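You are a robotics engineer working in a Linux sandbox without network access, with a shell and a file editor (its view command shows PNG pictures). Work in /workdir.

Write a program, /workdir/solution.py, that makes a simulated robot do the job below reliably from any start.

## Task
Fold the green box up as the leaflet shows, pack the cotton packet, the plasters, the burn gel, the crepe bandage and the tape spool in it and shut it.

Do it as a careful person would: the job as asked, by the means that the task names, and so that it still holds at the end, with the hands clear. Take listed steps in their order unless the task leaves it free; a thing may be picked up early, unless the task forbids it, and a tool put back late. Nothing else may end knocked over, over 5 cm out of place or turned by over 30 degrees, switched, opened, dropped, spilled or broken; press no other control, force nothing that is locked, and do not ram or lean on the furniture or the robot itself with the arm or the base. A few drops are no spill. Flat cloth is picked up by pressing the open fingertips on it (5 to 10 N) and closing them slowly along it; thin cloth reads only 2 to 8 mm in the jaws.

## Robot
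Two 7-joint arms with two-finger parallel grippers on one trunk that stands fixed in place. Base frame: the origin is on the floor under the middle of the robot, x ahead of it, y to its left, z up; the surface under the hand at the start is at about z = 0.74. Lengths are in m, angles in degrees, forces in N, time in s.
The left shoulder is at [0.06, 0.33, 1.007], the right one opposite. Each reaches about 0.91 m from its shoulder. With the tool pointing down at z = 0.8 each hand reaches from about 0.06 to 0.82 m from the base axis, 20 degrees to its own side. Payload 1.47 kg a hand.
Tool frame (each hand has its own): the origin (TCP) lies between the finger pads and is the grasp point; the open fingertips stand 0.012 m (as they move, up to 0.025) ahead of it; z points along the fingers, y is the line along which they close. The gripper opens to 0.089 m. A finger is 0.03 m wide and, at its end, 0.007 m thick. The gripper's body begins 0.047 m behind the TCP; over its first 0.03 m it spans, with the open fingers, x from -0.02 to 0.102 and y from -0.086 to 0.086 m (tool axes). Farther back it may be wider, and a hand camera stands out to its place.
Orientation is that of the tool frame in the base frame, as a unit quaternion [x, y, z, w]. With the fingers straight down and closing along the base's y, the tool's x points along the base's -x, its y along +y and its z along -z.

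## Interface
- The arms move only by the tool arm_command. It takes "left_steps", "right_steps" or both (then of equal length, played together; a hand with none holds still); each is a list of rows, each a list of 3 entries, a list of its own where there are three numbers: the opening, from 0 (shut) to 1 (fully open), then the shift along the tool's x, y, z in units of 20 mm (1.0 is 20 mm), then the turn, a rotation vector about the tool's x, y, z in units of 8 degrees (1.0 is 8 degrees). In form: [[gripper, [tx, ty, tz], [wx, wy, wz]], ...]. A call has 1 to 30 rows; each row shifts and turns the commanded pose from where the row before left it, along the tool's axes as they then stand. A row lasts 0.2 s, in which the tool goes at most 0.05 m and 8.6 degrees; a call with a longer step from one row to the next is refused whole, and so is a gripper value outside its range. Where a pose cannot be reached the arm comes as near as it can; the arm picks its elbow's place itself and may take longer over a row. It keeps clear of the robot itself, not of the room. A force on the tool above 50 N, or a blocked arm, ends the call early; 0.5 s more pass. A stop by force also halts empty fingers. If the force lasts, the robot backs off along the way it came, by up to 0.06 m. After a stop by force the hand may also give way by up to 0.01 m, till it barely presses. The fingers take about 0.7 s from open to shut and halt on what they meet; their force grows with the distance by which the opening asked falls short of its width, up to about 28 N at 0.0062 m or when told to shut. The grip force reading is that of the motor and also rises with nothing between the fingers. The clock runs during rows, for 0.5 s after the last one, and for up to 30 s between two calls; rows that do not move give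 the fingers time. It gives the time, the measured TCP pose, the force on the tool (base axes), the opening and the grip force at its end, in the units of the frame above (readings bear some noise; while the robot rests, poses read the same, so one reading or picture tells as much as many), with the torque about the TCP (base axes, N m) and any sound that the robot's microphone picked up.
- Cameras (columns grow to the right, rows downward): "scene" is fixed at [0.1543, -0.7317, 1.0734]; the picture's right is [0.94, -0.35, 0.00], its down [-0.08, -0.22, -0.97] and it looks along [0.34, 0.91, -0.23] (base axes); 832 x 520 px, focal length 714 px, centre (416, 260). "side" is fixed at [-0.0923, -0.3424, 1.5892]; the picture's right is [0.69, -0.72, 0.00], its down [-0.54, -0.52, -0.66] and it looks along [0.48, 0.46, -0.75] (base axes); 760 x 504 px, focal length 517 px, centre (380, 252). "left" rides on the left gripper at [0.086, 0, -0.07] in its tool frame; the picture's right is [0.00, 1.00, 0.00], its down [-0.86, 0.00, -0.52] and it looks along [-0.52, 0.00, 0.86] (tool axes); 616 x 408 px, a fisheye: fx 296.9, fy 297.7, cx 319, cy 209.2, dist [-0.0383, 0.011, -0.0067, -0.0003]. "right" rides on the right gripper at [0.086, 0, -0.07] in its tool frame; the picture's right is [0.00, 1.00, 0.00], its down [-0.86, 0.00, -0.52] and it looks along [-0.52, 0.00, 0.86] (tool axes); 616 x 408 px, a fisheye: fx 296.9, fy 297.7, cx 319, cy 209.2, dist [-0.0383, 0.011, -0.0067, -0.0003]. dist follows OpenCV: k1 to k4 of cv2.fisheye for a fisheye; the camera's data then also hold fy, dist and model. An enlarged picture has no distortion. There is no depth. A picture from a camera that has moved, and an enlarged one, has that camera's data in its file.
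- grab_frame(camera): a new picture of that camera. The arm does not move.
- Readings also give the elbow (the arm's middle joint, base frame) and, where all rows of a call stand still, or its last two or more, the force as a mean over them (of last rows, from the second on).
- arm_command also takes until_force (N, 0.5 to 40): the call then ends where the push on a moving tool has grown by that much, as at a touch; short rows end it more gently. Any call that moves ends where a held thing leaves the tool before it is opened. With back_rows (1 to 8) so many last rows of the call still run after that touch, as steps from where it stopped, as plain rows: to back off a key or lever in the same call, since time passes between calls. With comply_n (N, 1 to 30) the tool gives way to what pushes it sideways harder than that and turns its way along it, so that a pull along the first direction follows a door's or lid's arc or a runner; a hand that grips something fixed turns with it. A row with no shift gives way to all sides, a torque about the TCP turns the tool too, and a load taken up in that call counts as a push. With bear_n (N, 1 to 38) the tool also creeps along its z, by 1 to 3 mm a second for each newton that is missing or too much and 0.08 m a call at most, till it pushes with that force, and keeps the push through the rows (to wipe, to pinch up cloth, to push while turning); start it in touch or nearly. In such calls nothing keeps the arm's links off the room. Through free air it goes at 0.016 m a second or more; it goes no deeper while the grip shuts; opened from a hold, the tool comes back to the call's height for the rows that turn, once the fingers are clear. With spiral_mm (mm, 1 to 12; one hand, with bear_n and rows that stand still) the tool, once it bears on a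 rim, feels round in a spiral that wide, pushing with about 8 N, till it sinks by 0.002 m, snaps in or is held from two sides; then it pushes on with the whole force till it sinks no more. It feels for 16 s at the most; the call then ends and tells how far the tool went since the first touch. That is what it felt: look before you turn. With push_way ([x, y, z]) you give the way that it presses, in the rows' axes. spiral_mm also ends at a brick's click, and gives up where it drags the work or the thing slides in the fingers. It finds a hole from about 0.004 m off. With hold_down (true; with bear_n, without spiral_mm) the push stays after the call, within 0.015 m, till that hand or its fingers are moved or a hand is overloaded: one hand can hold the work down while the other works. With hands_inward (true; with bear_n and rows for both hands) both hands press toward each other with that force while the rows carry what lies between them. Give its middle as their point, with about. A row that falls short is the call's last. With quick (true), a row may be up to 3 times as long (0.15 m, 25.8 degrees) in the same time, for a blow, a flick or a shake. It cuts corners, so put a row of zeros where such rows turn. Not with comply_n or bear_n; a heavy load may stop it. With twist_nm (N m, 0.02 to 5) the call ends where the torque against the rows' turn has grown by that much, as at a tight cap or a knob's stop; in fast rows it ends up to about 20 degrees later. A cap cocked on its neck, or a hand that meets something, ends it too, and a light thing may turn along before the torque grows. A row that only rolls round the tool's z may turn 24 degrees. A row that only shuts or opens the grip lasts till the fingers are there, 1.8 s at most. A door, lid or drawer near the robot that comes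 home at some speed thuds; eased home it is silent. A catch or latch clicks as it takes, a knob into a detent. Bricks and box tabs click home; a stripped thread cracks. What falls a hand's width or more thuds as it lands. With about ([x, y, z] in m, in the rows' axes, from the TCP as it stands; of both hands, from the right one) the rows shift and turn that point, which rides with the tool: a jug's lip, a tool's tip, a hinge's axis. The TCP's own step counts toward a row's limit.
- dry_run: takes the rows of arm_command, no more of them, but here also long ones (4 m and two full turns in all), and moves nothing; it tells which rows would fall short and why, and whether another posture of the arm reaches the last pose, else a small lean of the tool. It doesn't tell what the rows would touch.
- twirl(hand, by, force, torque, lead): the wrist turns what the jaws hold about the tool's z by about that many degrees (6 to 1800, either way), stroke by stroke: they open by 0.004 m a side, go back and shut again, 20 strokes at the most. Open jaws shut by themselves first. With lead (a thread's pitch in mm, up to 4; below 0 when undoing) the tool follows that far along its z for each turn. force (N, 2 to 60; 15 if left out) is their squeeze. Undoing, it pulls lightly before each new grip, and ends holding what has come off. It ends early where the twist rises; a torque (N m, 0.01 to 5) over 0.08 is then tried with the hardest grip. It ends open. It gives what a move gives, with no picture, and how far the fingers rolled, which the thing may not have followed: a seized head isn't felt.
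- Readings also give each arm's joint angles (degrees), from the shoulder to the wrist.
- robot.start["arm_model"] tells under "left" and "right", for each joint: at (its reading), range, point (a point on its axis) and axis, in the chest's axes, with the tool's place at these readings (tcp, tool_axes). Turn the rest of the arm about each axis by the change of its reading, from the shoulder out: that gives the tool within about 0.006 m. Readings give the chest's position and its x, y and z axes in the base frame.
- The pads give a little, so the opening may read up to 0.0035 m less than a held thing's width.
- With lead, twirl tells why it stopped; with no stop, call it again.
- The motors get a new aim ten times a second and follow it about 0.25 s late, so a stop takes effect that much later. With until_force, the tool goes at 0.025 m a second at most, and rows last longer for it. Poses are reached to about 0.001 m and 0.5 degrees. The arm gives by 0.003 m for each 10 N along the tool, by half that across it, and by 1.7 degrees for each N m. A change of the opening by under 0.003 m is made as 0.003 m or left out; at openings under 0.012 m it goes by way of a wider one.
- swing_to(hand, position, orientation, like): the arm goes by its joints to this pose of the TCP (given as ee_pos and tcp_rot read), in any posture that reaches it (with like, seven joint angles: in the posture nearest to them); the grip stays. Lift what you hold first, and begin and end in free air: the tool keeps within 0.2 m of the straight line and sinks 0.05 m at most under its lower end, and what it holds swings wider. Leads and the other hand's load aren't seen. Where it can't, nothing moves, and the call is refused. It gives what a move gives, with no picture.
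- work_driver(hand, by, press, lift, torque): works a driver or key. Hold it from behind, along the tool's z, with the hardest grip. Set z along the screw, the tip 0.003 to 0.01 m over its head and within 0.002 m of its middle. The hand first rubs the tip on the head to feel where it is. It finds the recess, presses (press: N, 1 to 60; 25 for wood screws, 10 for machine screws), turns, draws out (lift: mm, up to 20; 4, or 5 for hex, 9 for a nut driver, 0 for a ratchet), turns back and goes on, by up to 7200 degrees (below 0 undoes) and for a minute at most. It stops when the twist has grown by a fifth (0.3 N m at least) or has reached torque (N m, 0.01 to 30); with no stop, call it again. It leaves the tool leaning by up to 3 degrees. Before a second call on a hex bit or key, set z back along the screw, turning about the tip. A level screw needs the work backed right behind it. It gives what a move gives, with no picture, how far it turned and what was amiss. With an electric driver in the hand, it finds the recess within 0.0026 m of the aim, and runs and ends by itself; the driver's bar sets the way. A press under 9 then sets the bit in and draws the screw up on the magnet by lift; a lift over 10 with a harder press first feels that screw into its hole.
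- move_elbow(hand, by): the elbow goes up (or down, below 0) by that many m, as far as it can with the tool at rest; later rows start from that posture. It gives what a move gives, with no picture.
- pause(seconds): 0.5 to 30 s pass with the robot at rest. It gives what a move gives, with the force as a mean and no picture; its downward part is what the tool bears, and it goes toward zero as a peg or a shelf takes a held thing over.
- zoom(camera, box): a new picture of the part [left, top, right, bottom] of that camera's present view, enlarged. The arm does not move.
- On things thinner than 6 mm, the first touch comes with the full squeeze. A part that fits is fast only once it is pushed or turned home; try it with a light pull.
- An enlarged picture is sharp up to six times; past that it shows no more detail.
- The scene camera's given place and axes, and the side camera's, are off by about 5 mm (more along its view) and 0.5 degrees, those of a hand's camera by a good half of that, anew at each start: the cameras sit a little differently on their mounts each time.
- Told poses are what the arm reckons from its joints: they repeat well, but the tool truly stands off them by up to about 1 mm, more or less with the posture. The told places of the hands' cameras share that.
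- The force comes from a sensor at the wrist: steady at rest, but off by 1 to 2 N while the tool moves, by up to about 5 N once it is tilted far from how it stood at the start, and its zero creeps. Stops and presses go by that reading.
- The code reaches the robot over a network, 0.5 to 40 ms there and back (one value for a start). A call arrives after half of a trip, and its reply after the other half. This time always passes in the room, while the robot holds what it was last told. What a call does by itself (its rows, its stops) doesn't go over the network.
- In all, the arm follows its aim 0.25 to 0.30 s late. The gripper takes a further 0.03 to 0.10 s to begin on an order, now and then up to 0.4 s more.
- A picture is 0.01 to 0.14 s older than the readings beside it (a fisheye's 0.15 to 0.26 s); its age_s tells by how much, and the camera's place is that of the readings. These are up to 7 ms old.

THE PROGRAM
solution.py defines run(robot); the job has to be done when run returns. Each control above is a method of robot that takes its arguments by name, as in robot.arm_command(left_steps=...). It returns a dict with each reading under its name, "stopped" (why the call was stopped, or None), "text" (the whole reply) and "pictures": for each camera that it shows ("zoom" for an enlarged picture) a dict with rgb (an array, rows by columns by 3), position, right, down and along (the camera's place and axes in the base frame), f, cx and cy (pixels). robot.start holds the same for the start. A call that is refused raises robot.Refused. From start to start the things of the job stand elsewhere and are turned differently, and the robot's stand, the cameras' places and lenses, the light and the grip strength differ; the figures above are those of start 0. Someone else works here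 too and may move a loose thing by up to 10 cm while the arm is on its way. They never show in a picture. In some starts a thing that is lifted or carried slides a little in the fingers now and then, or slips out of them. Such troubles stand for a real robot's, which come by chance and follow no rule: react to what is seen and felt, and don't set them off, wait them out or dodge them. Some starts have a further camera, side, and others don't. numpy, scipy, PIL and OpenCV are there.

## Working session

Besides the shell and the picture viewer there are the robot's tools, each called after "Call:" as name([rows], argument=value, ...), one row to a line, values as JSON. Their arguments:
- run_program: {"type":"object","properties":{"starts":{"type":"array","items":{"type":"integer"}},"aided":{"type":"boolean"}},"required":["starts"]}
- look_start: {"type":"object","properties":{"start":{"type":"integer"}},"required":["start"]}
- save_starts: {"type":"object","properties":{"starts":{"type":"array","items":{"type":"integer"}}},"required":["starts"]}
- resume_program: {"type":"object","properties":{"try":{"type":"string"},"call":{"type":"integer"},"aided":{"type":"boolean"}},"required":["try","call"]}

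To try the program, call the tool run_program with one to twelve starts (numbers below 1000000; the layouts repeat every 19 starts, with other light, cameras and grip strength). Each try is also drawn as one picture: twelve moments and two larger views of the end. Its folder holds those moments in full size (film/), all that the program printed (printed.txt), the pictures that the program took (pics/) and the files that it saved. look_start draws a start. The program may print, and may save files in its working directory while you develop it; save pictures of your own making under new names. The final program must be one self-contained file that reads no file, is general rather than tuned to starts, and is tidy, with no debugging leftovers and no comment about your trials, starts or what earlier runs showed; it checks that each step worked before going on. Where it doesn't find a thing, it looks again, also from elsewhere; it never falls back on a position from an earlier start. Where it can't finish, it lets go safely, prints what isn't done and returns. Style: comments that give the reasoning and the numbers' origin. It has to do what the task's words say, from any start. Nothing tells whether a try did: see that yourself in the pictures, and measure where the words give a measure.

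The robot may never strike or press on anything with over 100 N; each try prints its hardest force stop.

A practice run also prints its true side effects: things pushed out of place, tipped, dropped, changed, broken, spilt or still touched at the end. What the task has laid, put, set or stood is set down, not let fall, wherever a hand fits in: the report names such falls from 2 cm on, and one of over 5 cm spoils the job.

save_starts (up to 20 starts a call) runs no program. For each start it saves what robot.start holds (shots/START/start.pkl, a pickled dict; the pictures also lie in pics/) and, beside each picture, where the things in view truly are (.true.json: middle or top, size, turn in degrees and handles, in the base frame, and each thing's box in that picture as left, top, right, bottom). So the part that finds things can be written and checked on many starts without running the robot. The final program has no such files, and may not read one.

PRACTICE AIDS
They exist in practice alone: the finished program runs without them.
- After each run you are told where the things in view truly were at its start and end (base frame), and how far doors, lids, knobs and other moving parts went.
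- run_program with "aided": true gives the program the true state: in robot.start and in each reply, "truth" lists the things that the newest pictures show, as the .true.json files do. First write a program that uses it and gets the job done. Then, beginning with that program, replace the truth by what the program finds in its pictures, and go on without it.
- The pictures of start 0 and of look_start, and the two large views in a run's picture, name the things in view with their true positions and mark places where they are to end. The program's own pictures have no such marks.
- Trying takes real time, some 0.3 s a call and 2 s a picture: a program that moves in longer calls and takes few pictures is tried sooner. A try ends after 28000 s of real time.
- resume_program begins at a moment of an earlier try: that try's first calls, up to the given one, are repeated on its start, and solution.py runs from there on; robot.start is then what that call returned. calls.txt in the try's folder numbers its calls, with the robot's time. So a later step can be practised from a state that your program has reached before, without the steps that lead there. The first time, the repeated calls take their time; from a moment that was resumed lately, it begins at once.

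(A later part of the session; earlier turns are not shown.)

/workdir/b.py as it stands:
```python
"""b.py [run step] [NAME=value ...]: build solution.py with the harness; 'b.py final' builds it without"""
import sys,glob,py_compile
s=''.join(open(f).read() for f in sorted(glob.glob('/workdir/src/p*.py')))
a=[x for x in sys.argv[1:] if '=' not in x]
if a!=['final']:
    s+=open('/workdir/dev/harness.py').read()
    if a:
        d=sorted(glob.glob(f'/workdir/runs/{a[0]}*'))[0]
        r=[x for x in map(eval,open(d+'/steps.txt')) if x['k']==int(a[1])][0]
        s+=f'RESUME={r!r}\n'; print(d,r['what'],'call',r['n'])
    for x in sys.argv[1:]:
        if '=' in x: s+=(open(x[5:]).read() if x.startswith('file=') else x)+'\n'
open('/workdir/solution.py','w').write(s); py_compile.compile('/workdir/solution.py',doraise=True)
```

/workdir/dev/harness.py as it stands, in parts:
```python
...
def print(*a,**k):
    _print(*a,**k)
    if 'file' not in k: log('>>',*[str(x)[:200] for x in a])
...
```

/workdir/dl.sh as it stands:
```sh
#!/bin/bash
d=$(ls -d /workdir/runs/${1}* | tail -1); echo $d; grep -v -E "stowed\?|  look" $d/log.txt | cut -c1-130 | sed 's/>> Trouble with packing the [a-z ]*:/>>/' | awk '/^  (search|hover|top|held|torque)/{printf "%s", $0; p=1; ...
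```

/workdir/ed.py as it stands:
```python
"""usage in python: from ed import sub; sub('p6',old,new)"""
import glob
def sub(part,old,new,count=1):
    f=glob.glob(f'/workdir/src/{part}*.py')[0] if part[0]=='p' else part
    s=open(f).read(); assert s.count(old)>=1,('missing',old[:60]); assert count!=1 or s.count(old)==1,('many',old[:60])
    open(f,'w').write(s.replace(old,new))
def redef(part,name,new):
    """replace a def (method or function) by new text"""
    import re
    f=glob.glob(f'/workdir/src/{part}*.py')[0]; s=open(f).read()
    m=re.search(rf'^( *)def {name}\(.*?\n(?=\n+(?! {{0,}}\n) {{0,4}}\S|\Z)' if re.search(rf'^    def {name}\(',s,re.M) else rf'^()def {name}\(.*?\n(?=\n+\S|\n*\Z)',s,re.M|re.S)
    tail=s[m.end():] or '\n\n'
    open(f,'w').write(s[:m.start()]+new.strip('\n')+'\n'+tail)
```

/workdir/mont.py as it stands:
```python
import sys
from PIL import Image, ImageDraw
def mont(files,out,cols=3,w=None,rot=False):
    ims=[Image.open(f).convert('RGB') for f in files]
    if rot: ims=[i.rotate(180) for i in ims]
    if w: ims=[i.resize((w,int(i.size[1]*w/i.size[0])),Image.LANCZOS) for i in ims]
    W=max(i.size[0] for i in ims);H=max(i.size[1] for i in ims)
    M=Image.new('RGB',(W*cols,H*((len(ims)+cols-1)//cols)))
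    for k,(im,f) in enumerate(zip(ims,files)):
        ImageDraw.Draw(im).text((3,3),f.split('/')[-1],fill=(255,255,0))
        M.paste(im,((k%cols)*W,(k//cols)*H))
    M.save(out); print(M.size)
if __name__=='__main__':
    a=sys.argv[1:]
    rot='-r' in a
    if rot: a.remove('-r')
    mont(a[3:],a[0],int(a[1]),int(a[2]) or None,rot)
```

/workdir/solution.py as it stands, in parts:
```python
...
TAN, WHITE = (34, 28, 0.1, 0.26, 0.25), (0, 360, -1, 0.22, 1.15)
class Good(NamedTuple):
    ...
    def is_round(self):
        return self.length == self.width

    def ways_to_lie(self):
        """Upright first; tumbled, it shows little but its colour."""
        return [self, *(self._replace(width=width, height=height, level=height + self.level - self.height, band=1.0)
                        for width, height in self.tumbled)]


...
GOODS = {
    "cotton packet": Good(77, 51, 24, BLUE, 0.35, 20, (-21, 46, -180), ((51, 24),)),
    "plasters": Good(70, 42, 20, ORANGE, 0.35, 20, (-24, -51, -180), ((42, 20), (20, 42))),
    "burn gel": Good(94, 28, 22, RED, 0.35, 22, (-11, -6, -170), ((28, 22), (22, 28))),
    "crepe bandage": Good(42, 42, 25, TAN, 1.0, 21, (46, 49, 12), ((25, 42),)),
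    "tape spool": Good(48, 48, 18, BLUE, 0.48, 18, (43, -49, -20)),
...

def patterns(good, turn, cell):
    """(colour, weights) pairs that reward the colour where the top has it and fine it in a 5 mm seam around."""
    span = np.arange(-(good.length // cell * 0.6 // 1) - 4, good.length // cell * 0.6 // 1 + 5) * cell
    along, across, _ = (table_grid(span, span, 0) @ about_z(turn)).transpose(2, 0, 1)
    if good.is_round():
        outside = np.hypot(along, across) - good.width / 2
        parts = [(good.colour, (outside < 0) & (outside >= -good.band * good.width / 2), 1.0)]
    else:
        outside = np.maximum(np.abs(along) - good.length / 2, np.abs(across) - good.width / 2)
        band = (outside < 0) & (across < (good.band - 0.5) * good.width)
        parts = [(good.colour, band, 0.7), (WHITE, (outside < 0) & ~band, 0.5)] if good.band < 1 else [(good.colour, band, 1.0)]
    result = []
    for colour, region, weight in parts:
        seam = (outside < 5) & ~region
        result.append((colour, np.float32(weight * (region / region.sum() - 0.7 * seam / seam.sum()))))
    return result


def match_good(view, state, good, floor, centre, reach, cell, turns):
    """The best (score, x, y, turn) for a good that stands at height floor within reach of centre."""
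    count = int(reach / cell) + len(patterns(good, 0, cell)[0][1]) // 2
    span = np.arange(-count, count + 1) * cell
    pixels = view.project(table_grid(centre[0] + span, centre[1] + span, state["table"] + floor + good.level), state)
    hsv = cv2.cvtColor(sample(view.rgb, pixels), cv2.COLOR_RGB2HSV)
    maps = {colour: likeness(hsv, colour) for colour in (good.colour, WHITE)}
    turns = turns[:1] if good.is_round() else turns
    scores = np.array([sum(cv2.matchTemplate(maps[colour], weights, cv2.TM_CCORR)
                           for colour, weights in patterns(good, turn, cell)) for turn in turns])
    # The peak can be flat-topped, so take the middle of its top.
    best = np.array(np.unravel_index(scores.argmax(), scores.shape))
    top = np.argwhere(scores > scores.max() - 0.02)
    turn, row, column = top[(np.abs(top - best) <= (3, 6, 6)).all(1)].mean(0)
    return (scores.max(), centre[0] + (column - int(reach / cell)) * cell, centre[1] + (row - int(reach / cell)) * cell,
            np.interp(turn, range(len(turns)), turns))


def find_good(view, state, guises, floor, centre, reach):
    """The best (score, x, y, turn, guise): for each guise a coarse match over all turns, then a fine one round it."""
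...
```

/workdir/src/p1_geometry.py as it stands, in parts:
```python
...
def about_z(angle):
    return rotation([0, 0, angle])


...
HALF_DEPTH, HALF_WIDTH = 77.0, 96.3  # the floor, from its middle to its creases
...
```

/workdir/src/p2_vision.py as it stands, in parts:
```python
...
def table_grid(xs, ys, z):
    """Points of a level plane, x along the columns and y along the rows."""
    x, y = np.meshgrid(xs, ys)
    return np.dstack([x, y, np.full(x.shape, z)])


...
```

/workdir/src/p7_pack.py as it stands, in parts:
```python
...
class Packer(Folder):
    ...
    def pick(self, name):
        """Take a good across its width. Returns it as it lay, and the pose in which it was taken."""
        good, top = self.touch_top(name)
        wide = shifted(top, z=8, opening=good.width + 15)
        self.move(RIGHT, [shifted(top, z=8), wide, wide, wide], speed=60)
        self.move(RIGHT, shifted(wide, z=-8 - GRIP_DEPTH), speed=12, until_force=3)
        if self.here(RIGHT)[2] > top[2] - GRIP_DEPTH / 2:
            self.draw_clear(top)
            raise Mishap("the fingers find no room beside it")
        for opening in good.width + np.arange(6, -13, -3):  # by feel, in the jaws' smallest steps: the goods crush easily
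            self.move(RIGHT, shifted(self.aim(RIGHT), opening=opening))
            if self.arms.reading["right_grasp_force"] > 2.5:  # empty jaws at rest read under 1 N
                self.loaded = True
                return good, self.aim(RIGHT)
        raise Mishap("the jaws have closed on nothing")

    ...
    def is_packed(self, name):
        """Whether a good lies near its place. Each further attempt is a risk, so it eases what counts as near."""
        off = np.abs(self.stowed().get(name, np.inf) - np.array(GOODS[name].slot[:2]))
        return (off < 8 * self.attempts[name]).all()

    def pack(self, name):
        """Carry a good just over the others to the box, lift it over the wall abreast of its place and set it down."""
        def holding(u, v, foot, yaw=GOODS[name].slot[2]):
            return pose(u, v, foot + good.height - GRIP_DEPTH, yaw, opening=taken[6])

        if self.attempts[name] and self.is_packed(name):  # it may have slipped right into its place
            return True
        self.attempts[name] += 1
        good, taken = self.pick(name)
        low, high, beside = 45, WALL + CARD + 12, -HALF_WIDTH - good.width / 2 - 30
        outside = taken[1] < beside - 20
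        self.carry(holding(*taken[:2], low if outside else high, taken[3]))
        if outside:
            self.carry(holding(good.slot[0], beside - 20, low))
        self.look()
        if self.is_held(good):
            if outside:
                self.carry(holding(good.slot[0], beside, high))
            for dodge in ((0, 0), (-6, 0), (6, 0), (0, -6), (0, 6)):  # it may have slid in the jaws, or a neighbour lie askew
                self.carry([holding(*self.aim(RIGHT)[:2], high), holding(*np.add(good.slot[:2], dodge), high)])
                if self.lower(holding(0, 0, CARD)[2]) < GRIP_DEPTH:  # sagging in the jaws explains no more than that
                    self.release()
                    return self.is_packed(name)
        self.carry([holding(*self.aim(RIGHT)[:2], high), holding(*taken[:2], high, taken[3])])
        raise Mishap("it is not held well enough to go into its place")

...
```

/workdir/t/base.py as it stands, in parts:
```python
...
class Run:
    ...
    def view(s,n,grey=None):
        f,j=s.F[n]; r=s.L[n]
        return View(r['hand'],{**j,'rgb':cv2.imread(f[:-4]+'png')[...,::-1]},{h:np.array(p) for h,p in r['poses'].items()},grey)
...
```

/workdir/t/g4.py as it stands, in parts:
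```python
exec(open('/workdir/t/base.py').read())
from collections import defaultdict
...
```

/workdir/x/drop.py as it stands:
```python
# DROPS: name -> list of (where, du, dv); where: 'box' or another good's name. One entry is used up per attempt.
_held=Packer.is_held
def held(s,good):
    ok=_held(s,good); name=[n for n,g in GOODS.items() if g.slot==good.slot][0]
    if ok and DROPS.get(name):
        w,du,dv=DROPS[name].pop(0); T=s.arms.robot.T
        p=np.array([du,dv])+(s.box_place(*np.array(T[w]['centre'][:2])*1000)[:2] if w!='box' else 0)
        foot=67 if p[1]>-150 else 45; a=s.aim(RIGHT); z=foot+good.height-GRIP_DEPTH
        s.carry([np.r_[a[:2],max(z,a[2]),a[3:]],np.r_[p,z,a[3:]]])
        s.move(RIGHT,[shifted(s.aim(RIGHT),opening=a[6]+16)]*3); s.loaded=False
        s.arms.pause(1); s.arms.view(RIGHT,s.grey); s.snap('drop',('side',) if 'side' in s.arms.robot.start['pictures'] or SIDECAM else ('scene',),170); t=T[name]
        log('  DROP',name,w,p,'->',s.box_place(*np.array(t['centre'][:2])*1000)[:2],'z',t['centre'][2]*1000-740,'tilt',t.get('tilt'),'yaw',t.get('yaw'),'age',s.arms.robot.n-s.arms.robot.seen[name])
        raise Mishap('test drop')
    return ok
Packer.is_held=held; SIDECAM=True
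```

Call:
resume_program(try="runs/093_start17", call=353, aided=true)

```text
start 17: the program ran to its end; ended at 1065 s after 422 calls; force stops 0; side effects: aid tape was dropped, not set down; tape spool was let fall 5 cm into its place; picture: runs/102_start17/film.png
truly, at the start (base frame, m): green box middle [0.406, 0.213, 0.741], turned -92.0 degrees; cotton packet middle [0.473, -0.077, 0.761], turned -86.0 degrees; green box inside top [0.408, 0.213, 0.743], turned -92.0 degrees; plasters middle [0.385, -0.161, 0.759], turned -100.0 degrees; burn gel middle [0.28, -0.105, 0.76], turned -90.0 degrees; crepe bandage middle [0.466, -0.173, 0.761], turned -94.0 degrees; tape spool middle [0.377, -0.062, 0.758], turned -94.0 degrees; goods board middle [0.378, -0.112, 0.744], turned -94.0 degrees; green box front wall middle [0.303, 0.217, 0.741], turned to -0.0 degrees (shut 90.0, open 0.0); green box back wall middle [0.509, 0.21, 0.741], turned to -0.0 degrees (shut 90.0, open 0.0); green box left side middle [0.41, 0.336, 0.741], turned to 0.0 degrees (shut 90.0, open 0.0); green box wall top middle [0.273, 0.218, 0.741], turned to -0.0 degrees (shut 90.0, open 0.0); green box right side middle [0.402, 0.09, 0.741], turned to 0.0 degrees (shut 90.0, open 0.0); green box left front ear middle [0.308, 0.34, 0.741], turned to -0.0 degrees (shut 90.0, open 0.0); green box left back ear middle [0.513, 0.333, 0.741], turned to 0.0 degrees (shut 90.0, open 0.0); green box inner wall middle [0.244, 0.219, 0.741], turned to -0.0 degrees (shut 90.0, open 0.0)
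truly, at the end (base frame, m): green box middle [0.392, 0.167, 0.741], turned -91.0 degrees; cotton packet middle [0.369, 0.221, 0.755], turned 0.0 degrees; green box inside top [0.394, 0.167, 0.743], turned -91.0 degrees; plasters middle [0.368, 0.105, 0.753], turned -1.0 degrees; burn gel middle [0.38, 0.161, 0.757], turned 8.0 degrees; crepe bandage middle [0.438, 0.215, 0.755], turned 92.0 degrees; tape spool middle [0.432, 0.115, 0.752], turned 23.0 degrees; green box wall top middle [0.319, 0.169, 0.794], turned to 93.5 degrees (shut 90.0, open 0.0); green box inner wall middle [0.322, 0.169, 0.768], turned to 85.7 degrees (shut 90.0, open 0.0); green box front wall middle [0.315, 0.169, 0.768], turned to 89.5 degrees (shut 90.0, open 0.0); green box right side middle [0.39, 0.071, 0.768], turned to 90.8 degrees (shut 90.0, open 0.0); green box left side middle [0.394, 0.263, 0.768], turned to 91.4 degrees (shut 90.0, open 0.0); green box right back ear middle [0.464, 0.099, 0.768], turned to 89.4 degrees (shut 90.0, open 0.0); green box left back ear middle [0.468, 0.232, 0.767], turned to 88.4 degrees (shut 90.0, open 0.0); green box back wall middle [0.49, 0.165, 0.758], turned to 38.1 degrees (shut 90.0, open 0.0); green box lid middle [0.567, 0.163, 0.818], turned to -0.6 degrees (shut 90.0, open 0.0)
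truly, parts that move: green box front wall turns from 90 (shut) to 0 (open) degrees: -0 at the start, -0 to 89.5 on the way, 89.5 at the end; green box back wall turns from 90 (shut) to 0 (open) degrees: -0 at the start, -0 to 38.2 on the way, 38.1 at the end; green box left side turns from 90 (shut) to 0 (open) degrees: 0 at the start, 0 to 91.4 on the way, 91.4 at the end; green box wall top turns from 90 (shut) to 0 (open) degrees: -0 at the start, -0 to 93.5 on the way, 93.5 at the end; green box right side turns from 90 (shut) to 0 (open) degrees: 0 at the start, 0 to 90.8 on the way, 90.8 at the end; green box left front ear turns from 90 (shut) to 0 (open) degrees: -0 at the start, -0 to -0 on the way, -0 at the end; green box left back ear turns from 90 (shut) to 0 (open) degrees: 0 at the start, 0 to 88.4 on the way, 88.4 at the end; green box inner wall turns from 90 (shut) to 0 (open) degrees: -0 at the start, -0 to 85.7 on the way, 85.7 at the end
Trouble with packing the cotton packet: test drop
Trouble with packing the plasters: test drop
Trouble with packing the plasters: the jaws have closed on nothing
Trouble with packing the plasters: the fingers find no room beside it
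Trouble with packing the burn gel: test drop
Trouble with packing the crepe bandage: test drop
Trouble with packing the tape spool: test drop
```

```bash
cd /workdir && ./dl.sh
```

```text
/workdir/runs/102_start17
19 packing the cotton packet #353 t510
  search 91 [473.3,-77.7] (51,24) 0.4  hover 93 [473.7,-77.6,-86.5] (51,24) 0.4  top 9.1 [473.7,-77.6]  held 64 [0.6,-0.2]
  DROP cotton packet box [-21,-106] -> [-17.9,-148.2] z 17.0 tilt 170 yaw 8.0 age 0
>> test drop
  search 88 [374.4,3.3] (51,24) 1.0  hover 89 [373.7,5.3,8] (51,24) 1.0  top 9.1 [373.7,5.3]  held 67 [7.5,0.2]
20 packing the plasters #427 t602
  search 102 [384.5,-160.8] (42,20) 0.4  hover 103 [385.3,-161,-100] (42,20) 0.4  top 9.5 [385.3,-161]  held 69 [0.1,-0.6]
  DROP plasters tape spool [-9.9,-239.5] -> [-13.2,-255.5] z 29.0 tilt 35 yaw 9.0 age 0
>> test drop
  search 63 [372.4,-104.6] (42,20) 0.4  hover 80 [374.3,-105.7,9.2] (42,20) 0.4  top 28.1 [375.7,-104.7]
>> the jaws have closed on nothing
  search 102 [374.6,-109] (42,20) 0.4  hover 103 [374.8,-109,9.2] (42,20) 0.4  top 9.7 [375,-109]  torque 8.6
>> the fingers find no room beside it
  search 100 [378.2,-129.1] (42,20) 0.4  hover 103 [378.4,-129.1,9.2] (42,20) 0.4  top 9.5 [378.4,-129.1]  held 70 [1.9,-1.8]
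21 making room for the burn gel #562 t786
22 packing the burn gel #578 t805
  search 89 [280.5,-104.7] (28,22) 0.4  hover 99 [281.5,-105.1,-90] (28,22) 0.4  top 9.4 [281.5,-105.1]  held 70 [1,-0.3]
  DROP burn gel box [-11,-100] -> [-5.3,-118.4] z 14.0 tilt 90 yaw 1.0 age 0
>> test drop
  search 65 [389.7,31.9] (22,28) 1.0  hover 65 [386.4,36.5,-179.1] (22,28) 1.0  top 0.3 [384.6,36.8]  held 55 [-0.8,-0.8]
23 packing the crepe bandage #650 t900
  search 82 [467.2,-172.6] (42,25) 1.0  hover 92 [466.8,-173.4,-190] (42,25) 1.0  top 9.4 [466.8,-173.4]  held 68 [1,1]
  DROP crepe bandage box [46,-103] -> [43.1,-146.9] z 12.0 tilt 180 yaw -10.0 age 0
>> test drop
  search 76 [438.2,18.2] (42,25) 1.0  hover 92 [437.4,20.6,-190] (42,25) 1.0  top 0.5 [435.8,20.6]  held 68 [-0.5,-0.3]
24 packing the tape spool #724 t1005
  search 83 [377.5,-61.4] (48,18) 0.5  hover 96 [377.5,-61.4,-190] (48,18) 0.5  top 9.3 [377.5,-61.4]  held 55 [-1.1,1.9]
  DROP tape spool box [43,-90] -> [41.4,-52.5] z 12.0 tilt 180 yaw 23.0 age 0
>> test drop
25 checking the packed goods #765 t1061
end 775 real 540
  stowed? cotton packet 91 [-2.3,8.1,0.1]
  stowed? plasters 104 [1.4,-10.9,-0.2]
  stowed? burn gel 72 [-0.7,1,-170.9]
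  stowed? crepe bandage 93 [-1.3,0.3,-188.9]
  stowed? tape spool 94 [-2.8,-0.6,-188.9]
(1440, 636)
```

View /tmp/a.png

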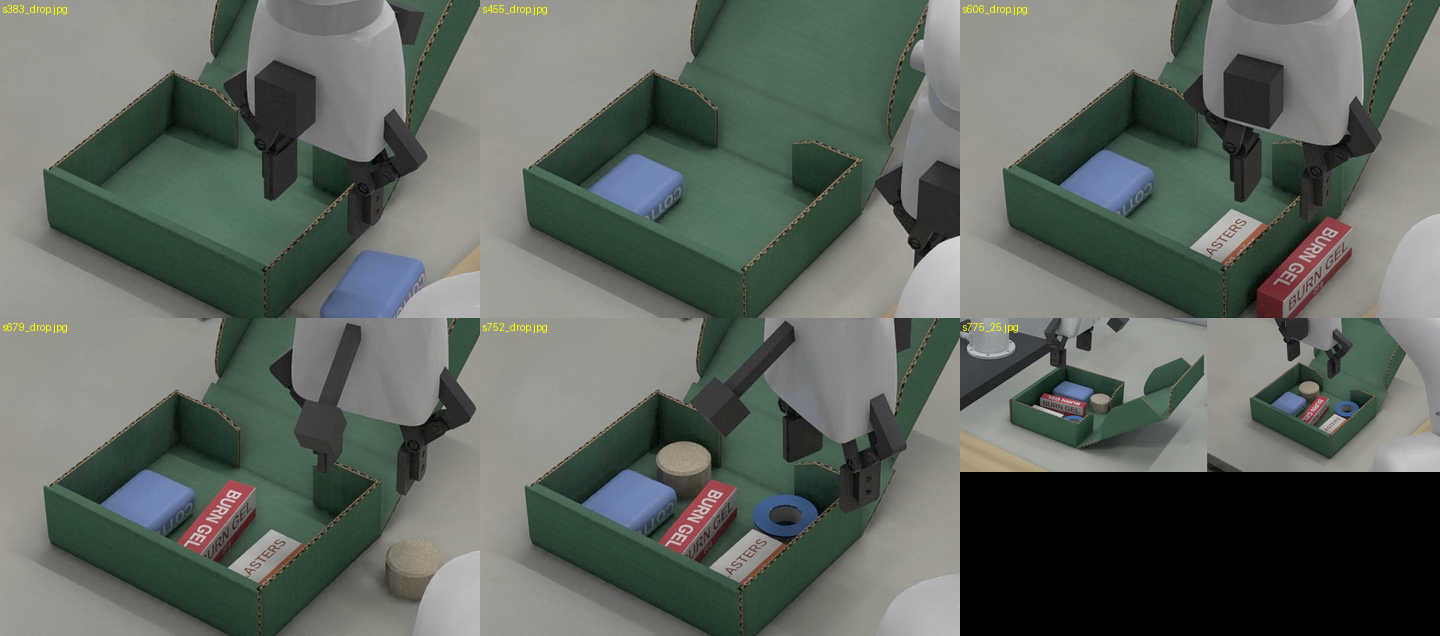

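```bash
cd /workdir && cat > /tmp/e.py <<'EOF'
from ed import *
sub('p7','''        if self.attempts[name] and self.is_packed(name):  # it may have slipped right into its place''','''        if self.attempts[name] > 3 and self.is_packed(name):  # it has slipped into the box, and gives the fingers no room''')
sub('p7','opening=good.width + 15)','opening=good.width + (9 if abs(top[1]) < HALF_WIDTH else 15))  # the box is cramped')
EOF
python3 - < /tmp/e.py; python3 b.py 093_start17 19 STOP_AFTER=25 "SNAP=(25,)" file=x/drop.py "DROPS={'cotton packet':[('box',-21,-86)],'plasters':[('box',-24,-90)],'burn gel':[('box',-11,-42)],'crepe bandage':[('box',42,-2)],'tape spool':[('box',43,-98)]}"
```

```text
/workdir/runs/093_start17 packing the cotton packet call 353
```

Call:
resume_program(try="runs/093_start17", call=353, aided=true)

```text
start 17: the program ran to its end; ended at 761 s after 204 calls; force stops 0; side effects: none; picture: runs/103_start17/film.png
truly, at the start (base frame, m): green box middle [0.406, 0.213, 0.741], turned -92.0 degrees; cotton packet middle [0.473, -0.077, 0.761], turned -86.0 degrees; green box inside top [0.408, 0.213, 0.743], turned -92.0 degrees; plasters middle [0.385, -0.161, 0.759], turned -100.0 degrees; burn gel middle [0.28, -0.105, 0.76], turned -90.0 degrees; crepe bandage middle [0.466, -0.173, 0.761], turned -94.0 degrees; tape spool middle [0.377, -0.062, 0.758], turned -94.0 degrees; goods board middle [0.378, -0.112, 0.744], turned -94.0 degrees; green box front wall middle [0.303, 0.217, 0.741], turned to -0.0 degrees (shut 90.0, open 0.0); green box back wall middle [0.509, 0.21, 0.741], turned to -0.0 degrees (shut 90.0, open 0.0); green box left side middle [0.41, 0.336, 0.741], turned to 0.0 degrees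 (shut 90.0, open 0.0); green box wall top middle [0.273, 0.218, 0.741], turned to -0.0 degrees (shut 90.0, open 0.0); green box right side middle [0.402, 0.09, 0.741], turned to 0.0 degrees (shut 90.0, open 0.0); green box left front ear middle [0.308, 0.34, 0.741], turned to -0.0 degrees (shut 90.0, open 0.0); green box left back ear middle [0.513, 0.333, 0.741], turned to 0.0 degrees (shut 90.0, open 0.0); green box inner wall middle [0.244, 0.219, 0.741], turned to -0.0 degrees (shut 90.0, open 0.0)
truly, at the end (base frame, m): green box middle [0.389, 0.145, 0.741], turned -89.0 degrees; cotton packet middle [0.37, 0.071, 0.769], turned -4.0 degrees; green box inside top [0.391, 0.145, 0.743], turned -89.0 degrees; plasters middle [0.385, -0.161, 0.759], turned -100.0 degrees; burn gel middle [0.28, -0.105, 0.76], turned -90.0 degrees; crepe bandage middle [0.466, -0.173, 0.761], turned -94.0 degrees; tape spool middle [0.377, -0.062, 0.758], turned -94.0 degrees; green box left lid wing middle [0.552, 0.24, 0.836], turned to 90.2 degrees (shut 90.0, open 0.0); green box right lid wing middle [0.556, 0.057, 0.836], turned to 92.8 degrees (shut 90.0, open 0.0); green box left side middle [0.387, 0.241, 0.768], turned to 91.4 degrees (shut 90.0, open 0.0); green box left back ear middle [0.462, 0.213, 0.767], turned to 88.4 degrees (shut 90.0, open 0.0); green box right side middle [0.391, 0.049, 0.768], turned to 90.6 degrees (shut 90.0, open 0.0); green box lid flap middle [0.619, 0.149, 0.883], turned to 56.9 degrees (shut 90.0, open 0.0); green box right back ear middle [0.464, 0.08, 0.768], turned to 89.4 degrees (shut 90.0, open 0.0); green box lid middle [0.564, 0.148, 0.818], turned to -0.5 degrees (shut 90.0, open 0.0); goods board middle [0.378, -0.112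, 0.744], turned -94.0 degrees
truly, parts that move: green box front wall turns from 90 (shut) to 0 (open) degrees: -0 at the start, -0 to 89.5 on the way, 89.5 at the end; green box back wall turns from 90 (shut) to 0 (open) degrees: -0 at the start, -0 to 38.2 on the way, 38.1 at the end; green box left side turns from 90 (shut) to 0 (open) degrees: 0 at the start, 0 to 91.4 on the way, 91.4 at the end; green box wall top turns from 90 (shut) to 0 (open) degrees: -0 at the start, -0 to 93.5 on the way, 93.5 at the end; green box right side turns from 90 (shut) to 0 (open) degrees: 0 at the start, 0 to 90.7 on the way, 90.6 at the end; green box left front ear turns from 90 (shut) to 0 (open) degrees: -0 at the start, -0 to -0 on the way, -0 at the end; green box left back ear turns from 90 (shut) to 0 (open) degrees: 0 at the start, 0 to 88.4 on the way, 88.4 at the end; green box inner wall turns from 90 (shut) to 0 (open) degrees: -0 at the start, -0 to 85.7 on the way, 85.7 at the end
Trouble with packing the cotton packet: test drop
Trouble with packing the cotton packet: it is no longer where it was
Trouble with packing the cotton packet: it is no longer where it was
Trouble with packing the cotton packet: it is no longer where it was
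Trouble with packing the cotton packet: it is no longer where it was
Trouble with packing the cotton packet: it is no longer where it was
Trouble with packing the cotton packet: the fingers find no room beside it
Trouble with packing the cotton packet: it is no longer where it was
Stopped: packing the cotton packet failed. Not done: packing the cotton packet; packing the plasters; making room for the burn gel; packing the burn gel; packing the crepe bandage; packing the tape spool; checking the packed goods; shutting the lid.
```

```bash
cd /workdir && ./dl.sh
```

```text
/workdir/runs/103_start17
19 packing the cotton packet #353 t510
  search 91 [473.3,-77.7] (51,24) 0.4  hover 93 [473.5,-77.7,-86.5] (51,24) 0.4  top 8.9 [473.4,-77.6]  held 64 [0,-1.5]
  DROP cotton packet box [-21,-86] -> [-19.4,-71.2] z 29.0 tilt 90 yaw -6.0 age 0
>> test drop
  search 62 [355.1,119.6] (51,24) 0.4  hover 59 [371.4,52.4,174.6] (51,24) 0.4  hover 49 [369.4,67.3,174.9] (51,24) 0.4
>> it is no longer where it was
  search 62 [355.2,119.7] (51,24) 0.4  hover 59 [371.3,52.2,174.3] (51,24) 0.4  hover 50 [369.1,66.8,174.6] (51,24) 0.4
>> it is no longer where it was
  search 62 [354.3,120.8] (51,24) 0.4  hover 59 [373.3,52.3,175.9] (51,24) 0.4  hover 50 [368.5,66.7,174.7] (51,24) 0.4
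>> it is no longer where it was
  search 62 [355.2,120.2] (51,24) 0.4  hover 59 [373.4,51.9,175.8] (51,24) 0.4  hover 49 [369,69.2,174.2] (51,24) 0.4
>> it is no longer where it was
  search 62 [354.8,120] (51,24) 0.4  hover 59 [373.9,52.5,176.1] (51,24) 0.4  hover 49 [368.8,69.3,174.2] (51,24) 0.4
>> it is no longer where it was
  search 62 [352.1,86.6] (51,24) 0.4  hover 64 [372.6,58.9,175.2] (51,24) 0.4  hover 57 [370.7,63.6,175] (51,24) 0.4  top 31.1 [370.3,62.6]  torque 7.2
>> the fingers find no room beside it
  search 63 [354.7,106.6] (51,24) 0.4  hover 64 [370.1,40.2,175.4] (51,24) 0.4  hover 50 [367.3,55.2,175.2] (51,24) 0.4
>> it is no longer where it was
>> Stopped: packing the cotton packet failed. Not done: packing the cotton packet; packing the plasters; making room for the burn 
end 557 real 288
  stowed? cotton packet 59 [-24.1,-105.1,3]
  stowed? cotton packet 59 [-24.2,-105.2,2.8]
  stowed? cotton packet 59 [-23.6,-104.9,3.1]
  stowed? cotton packet 59 [-23.6,-110.7,1.9]
(1440, 318)
```

View /tmp/a.png

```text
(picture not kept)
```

```bash
cd /workdir && cat > /tmp/e.py <<'EOF'
from ed import *
sub('p3','(-21, 46, -180), ((51, 24),))','(-21, 46, -180), ((51, 24), (24, 51)))')
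redef('p3','patterns','''
def patterns(good, turn, cell):
    """(colour, weights) pairs that reward the colour where the top has it and fine it in a 5 mm seam around."""
    span = np.arange(-(good.length // cell * 0.6 // 1) - 4, good.length // cell * 0.6 // 1 + 5) * cell
    along, across, _ = (table_grid(span, span, 0) @ about_z(turn)).transpose(2, 0, 1)
    if good.is_round():
        outside = np.hypot(along, across) - good.width / 2
        parts = [(good.colour, (outside < 0) & (outside >= -good.band * good.width / 2))]
    else:
        outside = np.maximum(np.abs(along) - good.length / 2, np.abs(across) - good.width / 2)
        band = (outside < 0) & (across < (good.band - 0.5) * good.width)
        parts = [(good.colour, band), (WHITE, (outside < 0) & ~band)][:2 if good.band < 1 else 1]
    seams = [(outside < 5) & ~region for _, region in parts]
    return [(colour, np.float32(region / region.sum() - 0.7 * seam / seam.sum())) for (colour, region), seam in zip(parts, seams)]
''')
sub('p3','''    scores = np.array([sum(cv2.matchTemplate(maps[colour], weights, cv2.TM_CCORR)
                           for colour, weights in patterns(good, turn, cell)) for turn in turns])
''','''    parts = np.array([[cv2.matchTemplate(maps[colour], weights, cv2.TM_CCORR) for colour, weights in patterns(good, turn, cell)]
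                      for turn in turns])
    scores = np.maximum(parts, 0).prod(1) ** (1 / parts.shape[1])  # a geometric mean, so one colour alone is no match
''')
EOF
python3 - < /tmp/e.py; cat > t/g5.py <<'EOF'
exec(open('/workdir/t/base.py').read())
from collections import defaultdict
S=defaultdict(list); N=list(GOODS)
for nm in sys.argv[1:]:
    R=Run(nm); ns=[n for n,r in R.L.items() if r['hand']==-1 and r['k']>0]; g=R.view(ns[0]).grey
    for n in ns:
        r=R.L[n]; p=np.array(r['poses'][-1]); z=p[2]-740
        if n-1 in R.L and R.L[n-1]['hand']==1: continue
        kind='hand' if p[6]<60 else 'far' if z>150 else 'box' if z>115 else 'A'
        v=None
        for name,G in GOODS.items():
            t=r['truth'].get(name)
            if not t or t['age']>3: continue
            c=np.array(t['centre'])*1000; inbox=abs(c[0]-r['state']['x'])<77 and abs(c[1]-r['state']['y'])<96; d=c[:2]-p[:2]
            if kind=='hand' and np.hypot(*d)>12 or kind=='A' and (np.hypot(*(d-(55,0)))>22 or abs(p[3]+180)>5) or kind=='far' and inbox or kind=='box' and not inbox: continue
            v=R.view(n,g*(.55 if kind=='hand' else .75 if inbox else 1)); tl=t.get('tilt',0); W=G.ways_to_lie()
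            true=0 if tl<45 or (tl>135 and G.is_round()) else 1 if tl>135 else len(W)-1
            if kind=='hand': W=[W[true]]; fl=c[2]-740-W[0].height/2
            else: fl=3 if inbox else 9
            res=[find_good(v,r['state'],[w],fl,c[:2]+3,16 if kind=='hand' else 50) for w in W]; i=0 if kind=='hand' else true
            S[name[:6],true,kind].append([res[i][0]*100,max([x[0]*100 for k,x in enumerate(res) if k!=i],default=0),np.hypot(res[i][1]-c[0],res[i][2]-c[1])])
            if kind=='far' and true==0: S[name[:6],0,'false'].append([100*max(find_good(v,r['state'],W,9,c[:2]+d,110)[0] for d in ((175,0),(-175,0),(0,175),(0,-175))),0,0]) if len(S[name[:6],0,'false'])<4*(sys.argv.index(nm)) else 0
for k in sorted(S): a=np.array(S[k]); print(*k,len(a),f'true {a[:,0].min():.0f}-{a[:,0].max():.0f} other<={a[:,1].max():.0f} margin {(a[:,0]-a[:,1]).min():.0f} err<={a[:,2].max():.1f}')
EOF
(python3 t/g5.py 099_start18 099_start30 099_start12 099_start3 > /tmp/o1 &  python3 t/g5.py 102 103 > /tmp/o2; wait); paste -d'\n' /dev/null; cat /tmp/o1; echo; cat /tmp/o2
```

```text
burn g 0 A 4 true 77-81 other<=45 margin 33 err<=1.3
burn g 0 false 8 true 22-28 other<=0 margin 22 err<=0.0
burn g 0 far 8 true 60-78 other<=34 margin 30 err<=1.6
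cotton 0 A 4 true 74-77 other<=44 margin 32 err<=2.3
cotton 0 false 8 true 25-36 other<=0 margin 25 err<=0.0
cotton 0 far 8 true 73-84 other<=56 margin 21 err<=1.4
crepe  0 A 4 true 84-90 other<=69 margin 14 err<=1.1
crepe  0 false 8 true 18-45 other<=0 margin 18 err<=0.0
crepe  0 far 8 true 74-88 other<=71 margin 6 err<=1.7
plaste 0 A 4 true 84-86 other<=48 margin 37 err<=1.1
plaste 0 false 8 true 16-33 other<=0 margin 16 err<=0.0
plaste 0 far 8 true 64-91 other<=61 margin 13 err<=1.7
tape s 0 A 4 true 93-96 other<=0 margin 93 err<=1.2
tape s 0 false 8 true 32-36 other<=0 margin 32 err<=0.0
tape s 0 far 8 true 75-95 other<=0 margin 75 err<=1.5

burn g 0 A 1 true 80-80 other<=44 margin 36 err<=1.2
burn g 0 false 8 true 26-30 other<=0 margin 26 err<=0.0
burn g 0 far 17 true 62-79 other<=38 margin 28 err<=0.9
burn g 0 hand 1 true 56-56 other<=0 margin 56 err<=1.5
burn g 2 A 1 true 66-66 other<=55 margin 11 err<=2.7
burn g 2 box 5 true 71-73 other<=58 margin 14 err<=1.6
burn g 2 far 1 true 66-66 other<=53 margin 13 err<=7.7
burn g 2 hand 1 true 55-55 other<=0 margin 55 err<=0.6
cotton 0 A 2 true 78-78 other<=43 margin 34 err<=1.1
cotton 0 false 4 true 27-30 other<=0 margin 27 err<=0.0
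cotton 0 far 4 true 76-77 other<=52 margin 25 err<=0.8
cotton 0 hand 2 true 52-53 other<=0 margin 52 err<=1.4
cotton 1 A 1 true 90-90 other<=60 margin 29 err<=1.8
cotton 1 box 13 true 90-93 other<=63 margin 29 err<=2.6
cotton 1 far 1 true 88-88 other<=65 margin 23 err<=3.6
cotton 1 hand 1 true 68-68 other<=0 margin 68 err<=7.3
cotton 2 A 1 true 82-82 other<=48 margin 34 err<=0.3
cotton 2 box 4 true 75-83 other<=57 margin 24 err<=1.3
crepe  0 A 2 true 92-92 other<=67 margin 25 err<=2.8
crepe  0 box 3 true 93-93 other<=68 margin 26 err<=0.8
crepe  0 false 8 true 26-29 other<=0 margin 26 err<=0.0
crepe  0 far 20 true 77-84 other<=69 margin 10 err<=4.5
crepe  0 hand 2 true 68-69 other<=0 margin 68 err<=3.6
plaste 0 A 4 true 68-87 other<=47 margin 31 err<=5.7
plaste 0 box 9 true 82-88 other<=50 margin 35 err<=1.5
plaste 0 false 8 true 20-25 other<=0 margin 20 err<=0.0
plaste 0 far 16 true 47-86 other<=59 margin 3 err<=5.9
plaste 0 hand 2 true 57-60 other<=0 margin 57 err<=2.0
tape s 0 A 1 true 95-95 other<=0 margin 95 err<=0.6
tape s 0 box 2 true 95-96 other<=0 margin 95 err<=0.6
tape s 0 false 8 true 25-49 other<=0 margin 25 err<=0.0
tape s 0 far 21 true 32-91 other<=0 margin 32 err<=1.4
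tape s 0 hand 1 true 54-54 other<=0 margin 54 err<=1.6
```

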